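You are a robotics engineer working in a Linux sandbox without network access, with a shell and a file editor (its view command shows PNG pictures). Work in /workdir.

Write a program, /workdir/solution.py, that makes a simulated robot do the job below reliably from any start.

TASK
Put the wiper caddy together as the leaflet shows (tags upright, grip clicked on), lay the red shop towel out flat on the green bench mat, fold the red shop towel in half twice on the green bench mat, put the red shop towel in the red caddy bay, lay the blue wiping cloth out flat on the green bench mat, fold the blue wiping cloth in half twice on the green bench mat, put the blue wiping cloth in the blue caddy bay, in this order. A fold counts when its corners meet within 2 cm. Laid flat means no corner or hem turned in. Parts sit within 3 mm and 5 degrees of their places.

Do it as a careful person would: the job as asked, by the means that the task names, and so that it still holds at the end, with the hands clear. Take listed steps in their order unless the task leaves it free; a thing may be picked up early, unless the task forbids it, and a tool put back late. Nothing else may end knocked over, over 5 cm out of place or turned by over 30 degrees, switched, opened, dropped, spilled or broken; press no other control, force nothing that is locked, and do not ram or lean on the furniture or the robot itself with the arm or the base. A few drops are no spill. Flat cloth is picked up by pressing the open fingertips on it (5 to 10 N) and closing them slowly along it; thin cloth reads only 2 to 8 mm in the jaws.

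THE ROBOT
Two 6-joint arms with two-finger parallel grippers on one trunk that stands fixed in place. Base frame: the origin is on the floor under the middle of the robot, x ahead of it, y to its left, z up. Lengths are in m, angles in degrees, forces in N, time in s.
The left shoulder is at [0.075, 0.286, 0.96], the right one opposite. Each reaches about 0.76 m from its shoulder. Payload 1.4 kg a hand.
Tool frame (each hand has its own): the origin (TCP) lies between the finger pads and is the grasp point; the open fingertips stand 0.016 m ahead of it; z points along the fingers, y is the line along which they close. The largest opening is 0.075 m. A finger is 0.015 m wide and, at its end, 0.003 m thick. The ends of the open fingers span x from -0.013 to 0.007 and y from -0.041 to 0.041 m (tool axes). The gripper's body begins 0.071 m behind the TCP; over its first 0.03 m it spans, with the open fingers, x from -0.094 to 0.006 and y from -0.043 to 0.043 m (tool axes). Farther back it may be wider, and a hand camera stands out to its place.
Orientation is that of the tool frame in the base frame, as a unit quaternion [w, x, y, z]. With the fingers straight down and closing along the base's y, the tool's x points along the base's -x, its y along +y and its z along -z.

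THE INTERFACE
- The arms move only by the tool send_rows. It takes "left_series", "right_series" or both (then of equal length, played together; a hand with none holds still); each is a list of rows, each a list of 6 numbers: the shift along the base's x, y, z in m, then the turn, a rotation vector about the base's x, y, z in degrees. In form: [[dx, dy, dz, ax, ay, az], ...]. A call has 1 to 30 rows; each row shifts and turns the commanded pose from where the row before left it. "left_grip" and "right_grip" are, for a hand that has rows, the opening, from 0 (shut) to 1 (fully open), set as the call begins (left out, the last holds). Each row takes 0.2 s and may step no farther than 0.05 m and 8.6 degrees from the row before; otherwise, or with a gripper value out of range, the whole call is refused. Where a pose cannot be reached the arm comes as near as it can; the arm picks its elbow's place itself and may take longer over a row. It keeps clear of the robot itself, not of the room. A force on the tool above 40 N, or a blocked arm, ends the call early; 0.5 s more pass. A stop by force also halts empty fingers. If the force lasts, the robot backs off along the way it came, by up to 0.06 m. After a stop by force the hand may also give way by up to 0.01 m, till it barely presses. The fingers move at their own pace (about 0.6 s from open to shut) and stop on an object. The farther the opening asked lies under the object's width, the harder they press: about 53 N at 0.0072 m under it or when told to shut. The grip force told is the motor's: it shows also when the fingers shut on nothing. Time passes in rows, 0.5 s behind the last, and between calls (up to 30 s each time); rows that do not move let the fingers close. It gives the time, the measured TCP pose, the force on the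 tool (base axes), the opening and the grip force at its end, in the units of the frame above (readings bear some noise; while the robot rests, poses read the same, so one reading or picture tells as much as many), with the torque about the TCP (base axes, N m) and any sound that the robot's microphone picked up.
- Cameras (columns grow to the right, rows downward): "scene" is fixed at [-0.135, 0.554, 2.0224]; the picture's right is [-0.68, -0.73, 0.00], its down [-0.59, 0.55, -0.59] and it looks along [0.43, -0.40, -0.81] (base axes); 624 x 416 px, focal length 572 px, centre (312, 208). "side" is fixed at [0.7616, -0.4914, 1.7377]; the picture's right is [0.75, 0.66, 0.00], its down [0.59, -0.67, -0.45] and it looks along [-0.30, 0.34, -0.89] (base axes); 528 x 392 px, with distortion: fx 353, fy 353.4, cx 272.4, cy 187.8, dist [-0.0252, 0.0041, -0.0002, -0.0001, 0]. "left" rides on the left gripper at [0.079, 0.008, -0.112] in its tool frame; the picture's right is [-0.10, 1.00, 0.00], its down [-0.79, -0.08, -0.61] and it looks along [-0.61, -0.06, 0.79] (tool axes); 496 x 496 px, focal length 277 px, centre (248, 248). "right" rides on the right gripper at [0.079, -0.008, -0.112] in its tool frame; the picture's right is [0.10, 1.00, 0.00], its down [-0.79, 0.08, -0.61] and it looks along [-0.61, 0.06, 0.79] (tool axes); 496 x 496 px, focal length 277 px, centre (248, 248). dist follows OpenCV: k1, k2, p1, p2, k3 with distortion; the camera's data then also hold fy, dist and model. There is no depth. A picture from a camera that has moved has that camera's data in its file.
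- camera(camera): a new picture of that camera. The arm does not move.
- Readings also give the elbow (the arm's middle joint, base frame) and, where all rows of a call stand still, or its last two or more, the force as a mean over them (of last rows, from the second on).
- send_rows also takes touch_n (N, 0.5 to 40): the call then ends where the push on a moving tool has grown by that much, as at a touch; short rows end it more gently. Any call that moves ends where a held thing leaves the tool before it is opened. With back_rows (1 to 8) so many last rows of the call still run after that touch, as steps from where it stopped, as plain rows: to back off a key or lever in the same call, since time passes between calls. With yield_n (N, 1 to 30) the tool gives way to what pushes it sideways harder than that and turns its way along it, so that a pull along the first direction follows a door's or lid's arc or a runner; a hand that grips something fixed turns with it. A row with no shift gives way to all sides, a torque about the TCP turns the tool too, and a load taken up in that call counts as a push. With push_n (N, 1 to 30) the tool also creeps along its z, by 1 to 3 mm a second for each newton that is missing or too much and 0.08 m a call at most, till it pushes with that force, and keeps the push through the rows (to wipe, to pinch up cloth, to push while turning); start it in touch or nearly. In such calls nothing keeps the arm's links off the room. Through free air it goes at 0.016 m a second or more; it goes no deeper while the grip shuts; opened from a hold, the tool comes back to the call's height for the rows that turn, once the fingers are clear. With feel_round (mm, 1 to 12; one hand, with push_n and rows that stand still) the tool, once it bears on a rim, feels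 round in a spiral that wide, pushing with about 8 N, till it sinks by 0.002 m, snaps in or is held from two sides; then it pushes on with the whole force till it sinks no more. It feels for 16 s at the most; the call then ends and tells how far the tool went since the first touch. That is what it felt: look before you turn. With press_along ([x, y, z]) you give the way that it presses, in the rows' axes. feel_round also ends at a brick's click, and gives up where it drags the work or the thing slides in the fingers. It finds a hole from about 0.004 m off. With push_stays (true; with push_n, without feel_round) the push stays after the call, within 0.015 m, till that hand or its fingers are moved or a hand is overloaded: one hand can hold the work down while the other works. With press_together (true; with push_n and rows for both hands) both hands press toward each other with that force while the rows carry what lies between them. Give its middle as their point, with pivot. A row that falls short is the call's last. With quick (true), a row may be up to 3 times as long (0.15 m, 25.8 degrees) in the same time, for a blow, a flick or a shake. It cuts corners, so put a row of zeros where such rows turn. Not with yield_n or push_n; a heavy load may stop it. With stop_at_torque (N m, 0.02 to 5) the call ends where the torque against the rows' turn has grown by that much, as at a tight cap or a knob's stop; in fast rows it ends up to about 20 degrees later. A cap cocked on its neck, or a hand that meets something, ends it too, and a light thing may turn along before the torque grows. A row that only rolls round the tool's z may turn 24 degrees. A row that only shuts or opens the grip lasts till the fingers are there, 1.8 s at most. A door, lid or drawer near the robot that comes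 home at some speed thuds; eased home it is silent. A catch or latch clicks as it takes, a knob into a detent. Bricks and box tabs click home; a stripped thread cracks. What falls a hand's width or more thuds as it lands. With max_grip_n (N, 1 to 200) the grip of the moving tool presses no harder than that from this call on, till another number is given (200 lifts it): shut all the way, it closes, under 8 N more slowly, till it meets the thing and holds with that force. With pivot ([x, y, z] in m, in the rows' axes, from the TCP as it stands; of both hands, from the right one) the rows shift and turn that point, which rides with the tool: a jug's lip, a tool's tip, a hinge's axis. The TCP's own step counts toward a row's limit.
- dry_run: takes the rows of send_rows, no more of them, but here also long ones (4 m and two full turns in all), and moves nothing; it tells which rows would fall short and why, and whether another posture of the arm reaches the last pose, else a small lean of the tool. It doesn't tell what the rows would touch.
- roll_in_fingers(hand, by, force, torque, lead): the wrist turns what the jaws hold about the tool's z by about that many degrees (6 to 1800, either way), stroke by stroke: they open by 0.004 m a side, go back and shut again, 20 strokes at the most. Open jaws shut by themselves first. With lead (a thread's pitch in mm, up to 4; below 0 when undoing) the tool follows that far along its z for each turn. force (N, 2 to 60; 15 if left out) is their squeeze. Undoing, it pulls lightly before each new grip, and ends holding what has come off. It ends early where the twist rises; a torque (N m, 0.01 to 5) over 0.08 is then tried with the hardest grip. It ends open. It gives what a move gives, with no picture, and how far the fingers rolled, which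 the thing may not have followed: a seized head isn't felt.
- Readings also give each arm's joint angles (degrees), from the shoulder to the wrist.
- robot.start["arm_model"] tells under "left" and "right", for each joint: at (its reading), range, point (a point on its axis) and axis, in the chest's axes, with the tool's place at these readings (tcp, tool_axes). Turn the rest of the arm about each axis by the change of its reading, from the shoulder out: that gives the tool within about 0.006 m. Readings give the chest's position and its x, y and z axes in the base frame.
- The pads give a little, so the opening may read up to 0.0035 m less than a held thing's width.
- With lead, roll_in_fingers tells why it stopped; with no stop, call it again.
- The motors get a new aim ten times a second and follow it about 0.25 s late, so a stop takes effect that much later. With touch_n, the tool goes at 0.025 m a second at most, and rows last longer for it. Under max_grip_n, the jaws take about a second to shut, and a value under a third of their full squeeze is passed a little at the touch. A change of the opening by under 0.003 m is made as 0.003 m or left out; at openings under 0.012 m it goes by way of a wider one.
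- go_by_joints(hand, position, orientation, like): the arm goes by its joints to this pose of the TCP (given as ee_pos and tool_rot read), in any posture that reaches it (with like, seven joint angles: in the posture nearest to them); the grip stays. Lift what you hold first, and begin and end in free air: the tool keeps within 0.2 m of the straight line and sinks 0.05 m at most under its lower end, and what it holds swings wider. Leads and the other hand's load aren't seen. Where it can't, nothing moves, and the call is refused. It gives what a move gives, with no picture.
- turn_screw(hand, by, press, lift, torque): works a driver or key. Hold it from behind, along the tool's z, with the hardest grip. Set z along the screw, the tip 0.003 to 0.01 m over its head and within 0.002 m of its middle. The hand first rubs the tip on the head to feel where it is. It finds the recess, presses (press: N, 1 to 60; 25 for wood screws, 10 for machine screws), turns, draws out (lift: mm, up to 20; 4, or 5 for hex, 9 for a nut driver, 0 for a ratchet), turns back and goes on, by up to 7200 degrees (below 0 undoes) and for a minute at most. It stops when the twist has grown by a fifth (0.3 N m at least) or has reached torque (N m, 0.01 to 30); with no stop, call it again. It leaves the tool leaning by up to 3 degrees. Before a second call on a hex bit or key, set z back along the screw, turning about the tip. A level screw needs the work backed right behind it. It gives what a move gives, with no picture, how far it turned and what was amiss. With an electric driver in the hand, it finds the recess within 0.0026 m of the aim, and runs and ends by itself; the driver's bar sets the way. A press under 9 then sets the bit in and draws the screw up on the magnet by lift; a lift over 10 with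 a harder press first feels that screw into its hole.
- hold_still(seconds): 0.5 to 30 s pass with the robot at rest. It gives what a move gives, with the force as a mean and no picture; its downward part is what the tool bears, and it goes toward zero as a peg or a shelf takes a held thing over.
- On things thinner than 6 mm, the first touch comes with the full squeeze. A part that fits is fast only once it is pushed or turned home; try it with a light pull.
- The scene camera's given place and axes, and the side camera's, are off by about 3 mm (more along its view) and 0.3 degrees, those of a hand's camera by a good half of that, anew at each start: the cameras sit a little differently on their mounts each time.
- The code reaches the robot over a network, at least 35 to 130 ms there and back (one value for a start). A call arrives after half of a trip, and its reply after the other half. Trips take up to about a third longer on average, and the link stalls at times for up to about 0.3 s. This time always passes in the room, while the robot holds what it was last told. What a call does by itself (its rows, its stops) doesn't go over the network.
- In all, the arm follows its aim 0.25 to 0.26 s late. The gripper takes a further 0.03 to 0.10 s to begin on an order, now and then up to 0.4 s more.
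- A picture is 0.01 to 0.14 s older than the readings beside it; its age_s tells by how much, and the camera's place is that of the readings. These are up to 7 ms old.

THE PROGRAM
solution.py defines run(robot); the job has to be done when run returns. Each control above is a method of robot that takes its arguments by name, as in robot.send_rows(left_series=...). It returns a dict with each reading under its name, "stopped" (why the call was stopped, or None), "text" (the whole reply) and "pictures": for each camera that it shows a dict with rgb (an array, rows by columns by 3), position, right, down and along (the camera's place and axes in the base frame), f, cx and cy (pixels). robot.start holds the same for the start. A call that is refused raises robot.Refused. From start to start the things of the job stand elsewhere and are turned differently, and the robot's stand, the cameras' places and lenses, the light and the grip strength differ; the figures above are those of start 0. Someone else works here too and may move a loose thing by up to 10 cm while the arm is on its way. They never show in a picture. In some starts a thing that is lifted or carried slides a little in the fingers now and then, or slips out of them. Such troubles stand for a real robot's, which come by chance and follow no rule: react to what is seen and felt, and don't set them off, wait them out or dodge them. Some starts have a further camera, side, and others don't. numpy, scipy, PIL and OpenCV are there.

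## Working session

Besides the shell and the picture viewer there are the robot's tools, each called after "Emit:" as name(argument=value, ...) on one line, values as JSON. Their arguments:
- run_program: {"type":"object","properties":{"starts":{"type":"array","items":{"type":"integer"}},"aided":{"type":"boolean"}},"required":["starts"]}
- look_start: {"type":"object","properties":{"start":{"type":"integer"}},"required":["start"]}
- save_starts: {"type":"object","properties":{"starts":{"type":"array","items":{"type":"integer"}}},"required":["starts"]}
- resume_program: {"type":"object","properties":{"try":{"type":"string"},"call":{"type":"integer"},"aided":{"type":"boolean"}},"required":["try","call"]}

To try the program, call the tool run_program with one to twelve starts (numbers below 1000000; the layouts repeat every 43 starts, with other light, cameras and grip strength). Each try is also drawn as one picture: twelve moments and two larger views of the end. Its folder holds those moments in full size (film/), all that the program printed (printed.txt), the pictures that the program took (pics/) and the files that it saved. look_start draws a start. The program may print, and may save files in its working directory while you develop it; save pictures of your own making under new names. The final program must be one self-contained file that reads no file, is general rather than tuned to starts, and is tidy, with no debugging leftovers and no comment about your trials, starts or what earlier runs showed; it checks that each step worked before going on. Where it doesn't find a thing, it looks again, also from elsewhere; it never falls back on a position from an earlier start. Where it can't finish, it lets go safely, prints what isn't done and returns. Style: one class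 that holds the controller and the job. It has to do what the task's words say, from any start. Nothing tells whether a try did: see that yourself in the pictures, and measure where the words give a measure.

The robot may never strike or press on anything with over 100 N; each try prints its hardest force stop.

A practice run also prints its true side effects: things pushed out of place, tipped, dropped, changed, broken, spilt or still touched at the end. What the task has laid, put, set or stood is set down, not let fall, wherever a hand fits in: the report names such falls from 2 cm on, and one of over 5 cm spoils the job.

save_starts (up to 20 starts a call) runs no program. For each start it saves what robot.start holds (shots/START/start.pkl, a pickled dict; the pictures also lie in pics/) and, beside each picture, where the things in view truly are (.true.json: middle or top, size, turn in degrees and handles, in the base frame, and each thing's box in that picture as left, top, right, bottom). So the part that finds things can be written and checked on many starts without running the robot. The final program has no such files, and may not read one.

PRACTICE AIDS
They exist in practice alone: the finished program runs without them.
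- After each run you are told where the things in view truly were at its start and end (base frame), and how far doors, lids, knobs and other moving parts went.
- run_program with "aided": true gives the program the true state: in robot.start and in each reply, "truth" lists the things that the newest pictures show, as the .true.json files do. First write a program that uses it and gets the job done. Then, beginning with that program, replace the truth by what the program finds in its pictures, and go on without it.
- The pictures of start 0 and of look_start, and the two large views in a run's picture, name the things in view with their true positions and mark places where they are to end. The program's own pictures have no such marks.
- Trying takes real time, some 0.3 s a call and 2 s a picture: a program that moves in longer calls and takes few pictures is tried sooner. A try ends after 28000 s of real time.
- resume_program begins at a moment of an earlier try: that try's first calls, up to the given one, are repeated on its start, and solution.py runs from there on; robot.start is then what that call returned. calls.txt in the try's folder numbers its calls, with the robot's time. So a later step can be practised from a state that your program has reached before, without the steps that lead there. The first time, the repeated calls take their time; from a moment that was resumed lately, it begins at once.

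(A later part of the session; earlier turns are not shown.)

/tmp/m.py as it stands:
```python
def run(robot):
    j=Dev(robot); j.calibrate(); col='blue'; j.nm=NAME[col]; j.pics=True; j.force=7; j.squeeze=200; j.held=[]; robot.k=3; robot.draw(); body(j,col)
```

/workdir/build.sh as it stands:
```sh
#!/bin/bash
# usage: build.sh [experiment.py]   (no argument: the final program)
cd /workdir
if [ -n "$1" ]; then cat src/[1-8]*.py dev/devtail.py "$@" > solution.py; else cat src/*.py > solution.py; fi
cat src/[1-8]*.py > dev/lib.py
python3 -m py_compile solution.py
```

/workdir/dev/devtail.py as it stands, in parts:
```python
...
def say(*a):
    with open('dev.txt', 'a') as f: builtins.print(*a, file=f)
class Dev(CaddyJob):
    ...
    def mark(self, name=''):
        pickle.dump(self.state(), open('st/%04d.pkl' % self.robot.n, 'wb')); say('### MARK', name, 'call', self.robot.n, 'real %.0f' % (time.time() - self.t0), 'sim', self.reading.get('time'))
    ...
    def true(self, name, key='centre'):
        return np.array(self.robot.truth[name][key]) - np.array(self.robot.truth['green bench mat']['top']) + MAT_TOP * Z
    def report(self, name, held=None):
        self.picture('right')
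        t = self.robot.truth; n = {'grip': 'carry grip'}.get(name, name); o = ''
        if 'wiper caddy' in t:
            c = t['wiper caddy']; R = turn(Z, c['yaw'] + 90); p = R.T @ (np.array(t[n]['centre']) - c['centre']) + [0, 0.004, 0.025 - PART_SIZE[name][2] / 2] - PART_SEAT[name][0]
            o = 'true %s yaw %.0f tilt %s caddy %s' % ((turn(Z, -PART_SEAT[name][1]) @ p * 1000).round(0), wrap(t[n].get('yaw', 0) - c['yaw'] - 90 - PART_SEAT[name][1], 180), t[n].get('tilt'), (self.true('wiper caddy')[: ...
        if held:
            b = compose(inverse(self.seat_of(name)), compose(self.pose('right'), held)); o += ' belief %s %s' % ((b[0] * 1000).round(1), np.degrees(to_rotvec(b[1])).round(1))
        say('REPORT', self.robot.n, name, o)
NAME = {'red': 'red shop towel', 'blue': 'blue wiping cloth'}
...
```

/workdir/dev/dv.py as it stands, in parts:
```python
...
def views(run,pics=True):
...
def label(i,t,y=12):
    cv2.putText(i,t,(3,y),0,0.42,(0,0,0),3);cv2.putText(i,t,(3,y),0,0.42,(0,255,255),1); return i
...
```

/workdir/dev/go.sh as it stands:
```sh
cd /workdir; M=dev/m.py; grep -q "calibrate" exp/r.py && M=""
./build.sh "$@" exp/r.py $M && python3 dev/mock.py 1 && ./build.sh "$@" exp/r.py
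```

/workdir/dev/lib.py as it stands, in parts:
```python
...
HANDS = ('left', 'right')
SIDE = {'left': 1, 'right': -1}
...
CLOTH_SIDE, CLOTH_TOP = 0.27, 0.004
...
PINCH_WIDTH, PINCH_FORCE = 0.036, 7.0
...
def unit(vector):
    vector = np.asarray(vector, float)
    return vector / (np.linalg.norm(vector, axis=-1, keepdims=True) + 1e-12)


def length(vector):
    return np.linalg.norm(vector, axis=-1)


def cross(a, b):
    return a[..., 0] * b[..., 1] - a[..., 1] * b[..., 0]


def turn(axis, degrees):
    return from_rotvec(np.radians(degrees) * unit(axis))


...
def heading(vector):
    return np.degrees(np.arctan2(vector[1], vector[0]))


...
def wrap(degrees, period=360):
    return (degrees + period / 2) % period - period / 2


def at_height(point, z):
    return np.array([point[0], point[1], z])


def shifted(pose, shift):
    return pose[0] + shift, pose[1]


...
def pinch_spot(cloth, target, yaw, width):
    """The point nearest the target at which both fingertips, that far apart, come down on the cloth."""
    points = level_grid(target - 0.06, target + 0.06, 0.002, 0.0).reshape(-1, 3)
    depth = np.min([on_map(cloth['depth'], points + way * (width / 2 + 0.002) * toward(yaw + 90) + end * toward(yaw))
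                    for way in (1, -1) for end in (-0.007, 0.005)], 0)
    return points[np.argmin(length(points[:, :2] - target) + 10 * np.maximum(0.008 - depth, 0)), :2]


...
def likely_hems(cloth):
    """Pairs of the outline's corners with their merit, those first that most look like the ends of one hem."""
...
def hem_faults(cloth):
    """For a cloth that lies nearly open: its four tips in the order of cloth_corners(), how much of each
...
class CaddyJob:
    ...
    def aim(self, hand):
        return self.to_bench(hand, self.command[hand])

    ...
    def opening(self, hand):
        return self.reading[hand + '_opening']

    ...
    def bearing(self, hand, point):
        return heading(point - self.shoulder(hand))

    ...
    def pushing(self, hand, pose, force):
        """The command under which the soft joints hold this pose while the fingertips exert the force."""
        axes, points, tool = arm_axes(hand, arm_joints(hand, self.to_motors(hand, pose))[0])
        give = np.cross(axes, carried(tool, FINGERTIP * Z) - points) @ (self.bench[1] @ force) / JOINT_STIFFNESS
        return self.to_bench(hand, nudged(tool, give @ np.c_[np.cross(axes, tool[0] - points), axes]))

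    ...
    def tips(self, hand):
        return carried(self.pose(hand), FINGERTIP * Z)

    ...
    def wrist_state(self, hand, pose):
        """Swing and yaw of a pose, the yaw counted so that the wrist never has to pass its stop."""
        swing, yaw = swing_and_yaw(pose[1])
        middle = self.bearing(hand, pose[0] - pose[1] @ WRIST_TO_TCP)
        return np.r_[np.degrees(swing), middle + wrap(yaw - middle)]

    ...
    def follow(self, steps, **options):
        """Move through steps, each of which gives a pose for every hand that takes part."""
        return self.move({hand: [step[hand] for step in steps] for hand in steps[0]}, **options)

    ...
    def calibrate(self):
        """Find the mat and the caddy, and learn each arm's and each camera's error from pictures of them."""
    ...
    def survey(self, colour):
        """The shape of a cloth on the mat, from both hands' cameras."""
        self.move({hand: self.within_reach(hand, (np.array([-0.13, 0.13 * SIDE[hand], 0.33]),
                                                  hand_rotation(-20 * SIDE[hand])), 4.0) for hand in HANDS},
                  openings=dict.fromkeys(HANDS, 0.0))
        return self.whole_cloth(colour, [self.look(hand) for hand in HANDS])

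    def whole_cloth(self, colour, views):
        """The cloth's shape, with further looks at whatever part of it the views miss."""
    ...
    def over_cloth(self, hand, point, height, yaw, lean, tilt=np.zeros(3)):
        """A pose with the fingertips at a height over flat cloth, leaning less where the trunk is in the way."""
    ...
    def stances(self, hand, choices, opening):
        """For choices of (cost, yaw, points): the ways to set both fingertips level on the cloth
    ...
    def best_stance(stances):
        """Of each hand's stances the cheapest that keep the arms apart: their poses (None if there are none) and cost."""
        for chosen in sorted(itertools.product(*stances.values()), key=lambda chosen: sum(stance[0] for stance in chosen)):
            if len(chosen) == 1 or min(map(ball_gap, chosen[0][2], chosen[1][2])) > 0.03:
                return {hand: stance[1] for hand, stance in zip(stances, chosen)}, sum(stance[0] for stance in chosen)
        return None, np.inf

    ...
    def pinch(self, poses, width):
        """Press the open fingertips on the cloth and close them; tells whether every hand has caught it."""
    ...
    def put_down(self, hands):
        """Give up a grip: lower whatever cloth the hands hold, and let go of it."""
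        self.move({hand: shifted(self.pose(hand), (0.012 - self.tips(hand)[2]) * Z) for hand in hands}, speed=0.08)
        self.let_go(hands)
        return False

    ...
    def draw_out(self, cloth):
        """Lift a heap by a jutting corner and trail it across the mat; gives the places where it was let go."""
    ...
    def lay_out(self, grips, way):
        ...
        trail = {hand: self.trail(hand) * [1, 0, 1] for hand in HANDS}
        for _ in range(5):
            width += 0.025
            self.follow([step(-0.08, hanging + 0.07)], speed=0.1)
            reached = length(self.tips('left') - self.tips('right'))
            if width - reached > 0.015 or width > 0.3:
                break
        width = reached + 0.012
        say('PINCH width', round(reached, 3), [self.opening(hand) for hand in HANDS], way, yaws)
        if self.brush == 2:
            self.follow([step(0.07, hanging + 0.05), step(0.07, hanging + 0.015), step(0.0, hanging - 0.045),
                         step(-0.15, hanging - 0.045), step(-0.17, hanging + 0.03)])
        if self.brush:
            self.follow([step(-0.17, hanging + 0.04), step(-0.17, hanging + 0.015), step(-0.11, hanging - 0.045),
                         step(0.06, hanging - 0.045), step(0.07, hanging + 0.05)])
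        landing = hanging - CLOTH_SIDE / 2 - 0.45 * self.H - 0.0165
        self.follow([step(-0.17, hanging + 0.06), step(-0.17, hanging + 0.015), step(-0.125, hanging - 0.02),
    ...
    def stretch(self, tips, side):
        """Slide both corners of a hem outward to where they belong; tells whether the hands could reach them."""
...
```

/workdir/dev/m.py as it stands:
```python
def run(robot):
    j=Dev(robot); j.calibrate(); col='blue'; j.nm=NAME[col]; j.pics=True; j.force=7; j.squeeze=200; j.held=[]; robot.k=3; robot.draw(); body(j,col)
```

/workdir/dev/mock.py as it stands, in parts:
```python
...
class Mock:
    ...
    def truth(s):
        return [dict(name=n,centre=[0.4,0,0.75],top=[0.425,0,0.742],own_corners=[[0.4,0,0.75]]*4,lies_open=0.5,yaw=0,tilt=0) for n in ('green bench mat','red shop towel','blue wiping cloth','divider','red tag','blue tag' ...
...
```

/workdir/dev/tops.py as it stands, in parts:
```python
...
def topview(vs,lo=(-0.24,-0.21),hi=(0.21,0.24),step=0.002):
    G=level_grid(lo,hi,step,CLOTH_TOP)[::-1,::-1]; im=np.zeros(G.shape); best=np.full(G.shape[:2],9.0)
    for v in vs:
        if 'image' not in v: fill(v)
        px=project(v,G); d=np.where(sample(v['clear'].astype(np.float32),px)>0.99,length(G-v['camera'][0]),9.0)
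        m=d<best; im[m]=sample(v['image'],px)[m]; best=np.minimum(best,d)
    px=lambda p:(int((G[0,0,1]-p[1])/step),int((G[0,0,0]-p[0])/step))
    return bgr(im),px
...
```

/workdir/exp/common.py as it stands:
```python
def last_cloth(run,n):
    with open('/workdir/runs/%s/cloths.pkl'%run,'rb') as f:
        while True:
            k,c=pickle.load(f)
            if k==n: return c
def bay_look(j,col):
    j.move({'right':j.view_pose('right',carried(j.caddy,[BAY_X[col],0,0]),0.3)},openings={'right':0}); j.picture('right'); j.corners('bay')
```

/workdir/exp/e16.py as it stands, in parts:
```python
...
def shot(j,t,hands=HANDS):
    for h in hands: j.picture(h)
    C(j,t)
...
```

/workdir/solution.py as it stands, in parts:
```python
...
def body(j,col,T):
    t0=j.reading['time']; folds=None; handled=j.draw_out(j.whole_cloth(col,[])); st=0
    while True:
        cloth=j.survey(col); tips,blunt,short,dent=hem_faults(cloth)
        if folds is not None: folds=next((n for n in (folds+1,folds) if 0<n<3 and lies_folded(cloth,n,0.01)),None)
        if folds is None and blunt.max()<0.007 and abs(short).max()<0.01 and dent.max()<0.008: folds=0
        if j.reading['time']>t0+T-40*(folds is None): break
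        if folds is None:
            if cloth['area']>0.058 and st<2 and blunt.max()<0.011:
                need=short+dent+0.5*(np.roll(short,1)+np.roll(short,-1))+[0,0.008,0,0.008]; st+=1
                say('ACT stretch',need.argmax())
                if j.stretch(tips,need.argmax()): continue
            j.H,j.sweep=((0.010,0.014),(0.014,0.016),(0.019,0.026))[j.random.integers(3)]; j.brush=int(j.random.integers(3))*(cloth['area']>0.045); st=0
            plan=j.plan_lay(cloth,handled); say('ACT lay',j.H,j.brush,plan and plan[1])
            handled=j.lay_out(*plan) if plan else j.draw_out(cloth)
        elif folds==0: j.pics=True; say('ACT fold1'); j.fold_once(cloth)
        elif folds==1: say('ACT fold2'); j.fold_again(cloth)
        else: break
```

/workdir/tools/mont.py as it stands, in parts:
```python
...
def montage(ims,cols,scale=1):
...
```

```bash
cd /workdir/dev; cat > zz.py <<'E'
"""zz.py half run:start:x,y:n,n.. : zoom on a place in both survey views"""
from tops import *
h=float(sys.argv[1]); rows=[[],[]]
for a in sys.argv[2:]:
    r,s,p,ns=a.split(':'); run='%s_start%s'%(r,s); V=views(run,False); p=np.array([float(x) for x in p.split(',')])/1000
    for n in map(int,ns.split(',')):
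        for k in (0,1):
            im,px=topview([V[n-k]],p-h,p+h-1e-6,h/100); rows[k].append(label(np.clip(im*1.3,0,255).astype(np.uint8),'%s/%d'%(s,n-k)))
cv2.imwrite('/workdir/v/a.png',montage(rows[0]+rows[1],len(rows[0])))
E
python3 zz.py 0.06 042:17:-125,-115:125,133,148,180 042:28:-100,-120:117,198,211 042:8:90,130:144; grep -n "28/\|lay_out\|follow\|pinch\|press\|TOP" ../runs/042_start28/dev.txt | sed -n '/TOP 74/,/TOP 87/p' | cut -c1-230
```

```text
85:TOP 74 red 0.0387 0.54 [[297, 225, 165, 155], [28, 11, 8, 3], 26] t=130
89:75 pinch 15r 4s t=135 | l [-113.1, 98.0, 34.4] e[0.5, 0.9, 2.4] F[0.2, -0.7, 0.7] op 36.0/0 | r [92.0, 39.3, 36.2] e[1.0, 1.9, 2.8] F[-1.3, -0.7, 1.0] op 36.0/0 {'max_grip_n': 200} 
90:76 press 10r 7s t=138 | l [-112.4, 97.5, 22.2] e[2.3, 1.1, 16.4] F[-0.1, 0.6, 8.3] op 36.0/0 | r [90.0, 35.9, 20.6] e[18.3, 18.5, 39.2] F[-3.3, -0.9, 8.3] op 36.0/0  
91:77 pinch 1r 14s t=143 | l [-111.4, 97.7, 22.1] e[3.3, 1.3, 16.3] F[0.3, -0.1, 8.8] op 2.1/46 | r [89.1, 37.0, 20.9] e[17.4, 19.6, 39.6] F[-0.2, -0.7, 7.9] op 2.9/9  
92:78 pinch 4r 5s t=145 | l [-111.4, 96.8, 47.8] e[2.9, 1.2, -2.5] F[1.0, -0.9, -0.6] op 2.1/45 | r [86.1, 38.3, 45.1] e[-5.6, 1.7, -6.3] F[-3.8, -2.4, 0.3] op 2.5/7  
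93:79 follow 13r 11s t=148 | l [-101.4, 114.6, 313.3] e[-1.9, -1.0, -1.8] F[0.7, -0.1, -0.2] op 2.1/45 | r [-100.0, -91.5, 313.0] e[0.3, 1.8, -0.7] F[2.0, 1.5, 1.6] op 2.5/7  
94:80 follow 1r 2s t=149 | l [-97.6, 119.9, 315.8] e[-0.5, -9.1, -1.4] F[-0.9, -2.1, -1.4] op 2.1/45 | r [-99.3, -93.4, 314.8] e[1.6, 11.6, 0.5] F[2.0, 3.1, 2.0] op 2.5/7  
96:81 follow 15r 11s t=153 | l [46.7, 118.2, 42.3] e[-1.1, -5.1, 1.7] F[-1.0, -0.7, -0.2] op 2.1/45 | r [46.4, -90.1, 43.4] e[0.9, 8.6, 3.7] F[-1.5, 0.5, 0.1] op 2.5/7  
97:82 follow 11r 9s t=156 | l [50.8, 117.4, 25.6] e[11.4, -7.2, 17.4] F[0.8, -1.8, 4.9] op 2.1/45 | r [41.7, -90.7, 22.6] e[3.1, 8.1, 16.3] F[-1.7, 0.1, 3.1] op 2.5/7  
98:83 follow 11r 9s t=158 | l [77.2, 120.7, 26.5] e[-19.2, -3.3, 13.5] F[-5.3, 0.3, 4.7] op 59.2/0 | r [79.2, -76.4, 22.8] e[-32.7, -2.2, 15.2] F[-6.6, -1.4, 6.0] op 59.8/0  
99:84 follow 5r 3s t=160 | l [76.3, 123.5, 100.7] e[-1.0, 2.8, -5.6] F[0.3, 0.2, -0.8] op 59.5/0 | r [77.8, -77.7, 103.3] e[-1.2, -1.7, 0.4] F[3.1, 1.0, -0.2] op 60.0/0  
103:TOP 87 red 0.0617 0.82 [[1, 30, 2, 5], [31, 54, 24, 22], [17, 23, 23, 8]] t=163Traceback (most recent call last):
  File "/workdir/dev/zz.py", line 8, in <module>
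    im,px=topview([V[n-k]],p-h,p+h-1e-6,h/100); rows[k].append(label(np.clip(im*1.3,0,255).astype(np.uint8),'%s/%d'%(s,n-k)))
                   ~^^^^^
KeyError: 143
```

View /workdir/v/a.png

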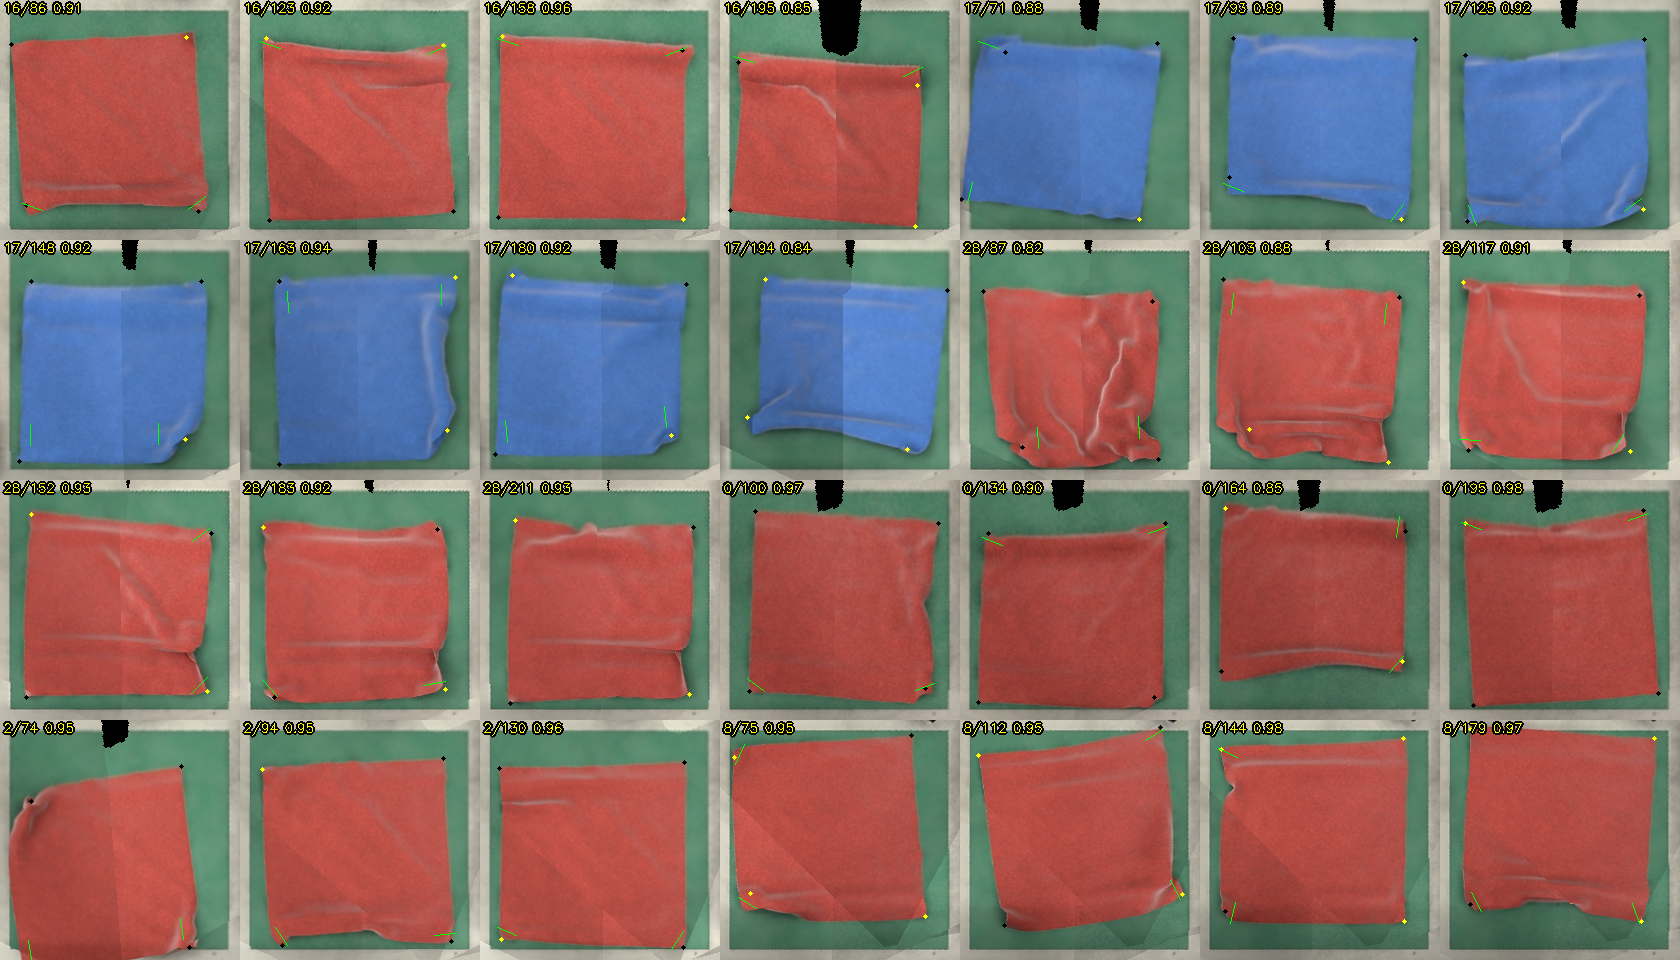

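```bash
cd /workdir/dev; python3 zz.py 0.06 042:17:-125,-115:125,133,148,180 042:28:-100,-120:117,198,211
```

```text
(no output)
```

View /workdir/v/a.png

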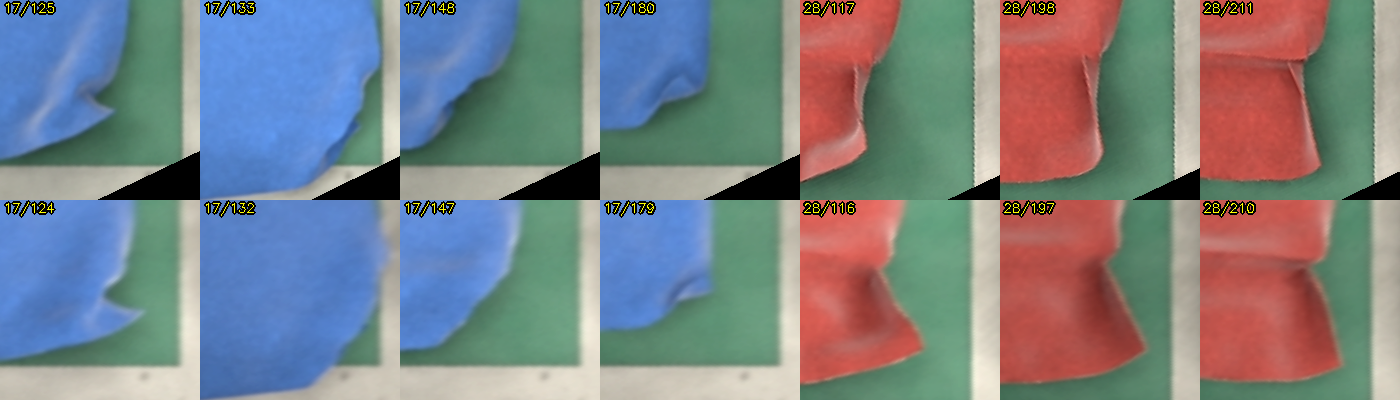

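```bash
cd /workdir; cp exp/r.py exp/batch042.py; cat > exp/r.py <<'E'
def pinch_stances(self, hand, cloth, target, width, yaw=None):
    ahead = self.bearing(hand, at_height(target, 0))
    first = ahead if yaw is None else ahead + wrap(yaw - ahead, 180)
    choices = []
    for off in range(-165, 181, 15):
        spot = pinch_spot(cloth, target, first + off, width)
        cost = length(spot - target) / 0.012 + abs(off) / 120 + (0 if yaw is None else abs(wrap(off, 180)) / 12)
        choices.append((cost, first + off, [spot]))
    return self.stances(hand, choices, width)
def plan_lay(self, cloth, handled):
    hems = [(merit * 0.45 ** sum(any(length(end['point'] - place) < 0.07 for place in handled) for end in ends), *ends)
            for merit, *ends in likely_hems(cloth)]
    best, plan = 0, None
    for merit, a, b in sorted(hems, key=lambda hem: -hem[0])[:5]:
        along = unit(b['point'] - a['point'])
        inward = np.array([-along[1], along[0]])
        ends = []
        for end, way in ((a, 1), (b, -1)):
            if self.style in 'BG': ends.append((end['point'] + 0.018 * end['inward'] + (PINCH_WIDTH / 2 + self.H - 0.013) * inward, heading(along)))
            if self.style == 'D': ends.append((end['point'] + 0.028 * end['inward'], heading(end['inward'])))
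            if self.style == 'E': ends.append((end['point'] + 0.016 * end['inward'] + 0.016 * way * along, heading(inward)))
        for (left, ly), (right, ry) in (ends, ends[::-1]):
            if merit > best and abs(wrap(heading(left - right) - 90)) < (100 if cloth['area'] < 0.045 else 55):
                poses, cost = self.best_stance({'left': self.pinch_stances('left', cloth, left, PINCH_WIDTH, ly),
                                                'right': self.pinch_stances('right', cloth, right, PINCH_WIDTH, ry)})
                if merit / (1 + 0.1 * cost) > best:
                    best = merit / (1 + 0.1 * cost)
                    plan = {hand: path[0] for hand, path in poses.items()}, np.sign(cross(inward, right - left))
    return plan
def lay_out(self, grips, way):
    self.plan(grips)
    if not self.pinch(grips, PINCH_WIDTH):
        self.put_down(HANDS)
        return [pose[0][:2] for pose in grips.values()]
    line = self.tips('left') - self.tips('right')
    swing = wrap(90 - heading(line))
    yaws = {hand: np.clip(self.wrist_state(hand, grips[hand])[3] + swing + 28 * SIDE[hand], -85, 85) - 28 * SIDE[hand] for hand in HANDS}
    leans = {'left': 16 * (yaws['left'] < -60), 'right': 6 * (yaws['right'] > 60)}
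    middle = np.array([np.clip(0.41 - 0.01 * way - self.bench[0][0], -0.018, 0.02), 0.01 + max(0, length(line) - 0.25) / 2, 0])
    hanging = {'D': 0.24, 'E': 0.25}.get(self.style, CLOTH_SIDE - PINCH_WIDTH - self.H)
    ahead, width = way * X, min(length(line), 0.3)
    trail = dict.fromkeys(HANDS, 0)
    def step(along, height, tilt=0, wider=0.0, force=0.0):
        poses = {}
        for hand in HANDS:
            point = middle + along * ahead + SIDE[hand] * (width + wider) / 2 * Y
            pose = self.over_cloth(hand, point, height, yaws[hand], leans[hand], tilt * ahead)
            poses[hand] = shifted(self.pushing(hand, pose, -force * Z) if force else pose, trail[hand])
        return poses
    width -= {'D': 0.02, 'E': 0.03}.get(self.style, 0)
    self.follow([{hand: shifted(self.aim(hand), 0.08 * Z) for hand in HANDS}, step(-0.08, hanging + 0.06)])
    trail = {hand: self.trail(hand) * [1, 0, 1] for hand in HANDS}
    for _ in range(5):
        width += 0.025
        self.follow([step(-0.08, hanging + 0.06)], speed=0.1)
        reached = length(self.tips('left') - self.tips('right'))
        if width - reached > 0.015 or width > 0.3:
            break
    width = reached + 0.012
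    say('PINCH width', round(reached, 3), [self.opening(hand) for hand in HANDS], way, yaws)
    self.shot('hang')
    start = [step(-0.17, hanging + 0.05), step(-0.17, hanging + 0.015), step(-0.125, hanging - 0.02)]
    landing = hanging - CLOTH_SIDE / 2
    if self.style in 'DE':
        self.follow(start + [step(landing - 0.015, 0.035), step(landing, 0.014)], speed=0.18)
        trail = {hand: self.trail(hand) * [1, 0, 1] for hand in HANDS}
        self.follow([step(landing - 0.004, 0.001, 0, -0.008)] + [step(landing - 0.004, 0, 0, -0.008, self.wipe)] * (self.wipe > 0), speed=0.04)
        self.shot('down', HANDS)
        self.follow([step(landing, 0.001, 0, 0.024, self.wipe)], speed=0.04, openings=dict.fromkeys(HANDS, 0.044), rest=1)
    elif self.style == 'B':
        self.follow(start + [step(landing - 0.025, self.H + 0.025, -40), step(landing, self.H + 0.008, -40)], speed=0.18)
        trail = {hand: self.trail(hand) * [1, 0, 1] for hand in HANDS}
        self.follow([step(landing - 0.014, 0.002, -40)], speed=0.04)
        self.shot('down', HANDS)
        self.follow([step(landing - 0.022, 0.012, -40, -0.01)], speed=0.04, openings=dict.fromkeys(HANDS, 0.018), rest=1)
    else:
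        self.follow(start + [step(landing + 0.03, self.H + 0.025, -20), step(landing + 0.06, self.H + 0.01, -20)], speed=0.18)
        trail = {hand: self.trail(hand) * [1, 0, 1] for hand in HANDS}
        self.follow([step(landing + 0.035, self.H - 0.015, -20), step(landing + 0.005, 0.012, -20)], speed=0.08)
        self.shot('down', HANDS)
        self.follow([step(landing + 0.005, 0.016, -20, -0.01)], speed=0.04, openings=dict.fromkeys(HANDS, 0.022), rest=1)
    self.follow([{hand: shifted(self.pose(hand), rise * Z) for hand in HANDS} for rise in (0.015, 0.08)], speed=0.12)
    return [np.array([0.11 * way, 0.12 * side]) for side in (1, -1)]
Dev.pinch_stances,Dev.plan_lay,Dev.lay_out=pinch_stances,plan_lay,lay_out
def run(robot):
    j=Dev(robot); j.calibrate(); j.mark('cal')
    s=int(os.getcwd().split('start')[-1]); col=('blue','red')[s%2]; j.nm=NAME[col]; j.random=np.random.default_rng(s)
    say('VAR',col)
    t=j.robot.truth['carry grip']; j.parts={'grip':(at_height(j.true('carry grip'),0),turn(Z,t['yaw']))} if 'mock' not in os.getcwd() else {}
    body(j,col,420,s)
def body(j,col,T,k):
    t0=j.reading['time']; handled=j.draw_out(j.whole_cloth(col,[])); way=0
    while True:
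        cloth=j.survey(col); tips,blunt,short,dent=hem_faults(cloth)
        if j.reading['time']>t0+T: break
        flat=blunt.max()<0.007 and abs(short).max()<0.01 and dent.max()<0.008
        if way and not flat and cloth['area']>0.052 and blunt.max()<0.011 and short[[1,3]].max()<0.04:
            say('ACT stretch',int(2+way)); side,way=int(2+way),0
            if j.stretch(tips,side): continue
        k+=1; j.style='DEBEDG'[k%6]; j.H={'G':0.045}.get(j.style,0.012); j.wipe=2.5*int(j.random.integers(2))*(cloth['area']>0.055 and j.style in 'DE'); j.pics=cloth['area']>0.06 and j.random.random()<0.25
        plan=j.plan_lay(cloth,handled); way=plan[1] if plan else 0; say('ACT lay',j.style,int(j.wipe),way)
        handled=j.lay_out(*plan) if plan else j.draw_out(cloth)
E
bash dev/go.sh exp/common.py; grep "ACT\|width" /tmp/mock/x_start1/dev.txt | head -30
```

```text
ACT lay B 0 0
Traceback (most recent call last):
  File "/workdir/dev/mock.py", line 51, in <module>
    t=time.time(); m=Mock(); S.run(m); print('ok sim %.0f real %.0f'%(m.t,time.time()-t))
                             ~~~~~^^^
  File "/workdir/solution.py", line 1848, in run
    body(j,col,420,s)
    ~~~~^^^^^^^^^^^^^
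  File "/workdir/solution.py", line 1860, in body
    handled=j.lay_out(*plan) if plan else j.draw_out(cloth)
                                          ~~~~~~~~~~^^^^^^^
  File "/workdir/solution.py", line 1422, in draw_out
    raise RuntimeError(f"the {cloth['colour']} cloth is out of reach")
RuntimeError: the red cloth is out of reach
```

```bash
cd /workdir; sed -i 's/mock.py 1/mock.py ${MS:-1}/' dev/go.sh; MS=0 bash dev/go.sh exp/common.py 2>&1 | tail -1;  sed -i "s/col=('blue','red')\[s%2\]/col=('blue','red')[(s+('mock' in os.getcwd()))%2]/" exp/r.py; bash dev/go.sh exp/common.py; grep "ACT\|width" /tmp/mock/x_start1/dev.txt | cut -c1-150| head -30
```

```text
TypeError: 'NoneType' object is not subscriptable
ok sim 454 real 59
ACT lay B 0 -1.0
PINCH width 0.318 [0.0015, 0.0015] -1.0 {'left': np.float64(-89.06751177701035), 'right': np.float64(90.93248822280967)}
ACT stretch 1
ACT lay E 0 1.0
PINCH width 0.302 [0.0015, 0.0015] 1.0 {'left': np.float64(-0.0010736802641737597), 'right': np.float64(-0.0010736802641666543)}
ACT stretch 3
ACT lay D 0 -1.0
PINCH width 0.312 [0.0015, 0.0015] -1.0 {'left': np.float64(-43.223438190116745), 'right': np.float64(46.522488380856565)}
ACT stretch 1
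ACT lay G 0 1.0
PINCH width 0.305 [0.0015, 0.0015] 1.0 {'left': np.float64(-89.95467865851434), 'right': np.float64(90.04532134130562)}
ACT stretch 3
ACT lay D 0 -1.0
PINCH width 0.312 [0.0015, 0.0015] -1.0 {'left': np.float64(-44.087414126225184), 'right': np.float64(45.1476096798982)}
ACT stretch 1
ACT lay E 0 1.0
PINCH width 0.296 [0.0015, 0.0015] 1.0 {'left': np.float64(0.032280058967010916), 'right': np.float64(0.03228005896702868)}
ACT stretch 3
ACT lay B 0 -1.0
PINCH width 0.306 [0.0015, 0.0015] -1.0 {'left': np.float64(-89.9777544497625), 'right': np.float64(90.02224555005745)}
ACT stretch 1
ACT lay E 0 1.0
PINCH width 0.296 [0.0015, 0.0015] 1.0 {'left': np.float64(0.032280058967010916), 'right': np.float64(0.03228005896702868)}
ACT stretch 3
ACT lay D 0 -1.0
PINCH width 0.312 [0.0015, 0.0015] -1.0 {'left': np.float64(-44.087414126225156), 'right': np.float64(45.14760967989823)}
ACT stretch 1
ACT lay G 0 1.0
PINCH width 0.305 [0.0015, 0.0015] 1.0 {'left': np.float64(-89.96829028082537), 'right': np.float64(90.03170971899456)}
ACT stretch 3
```

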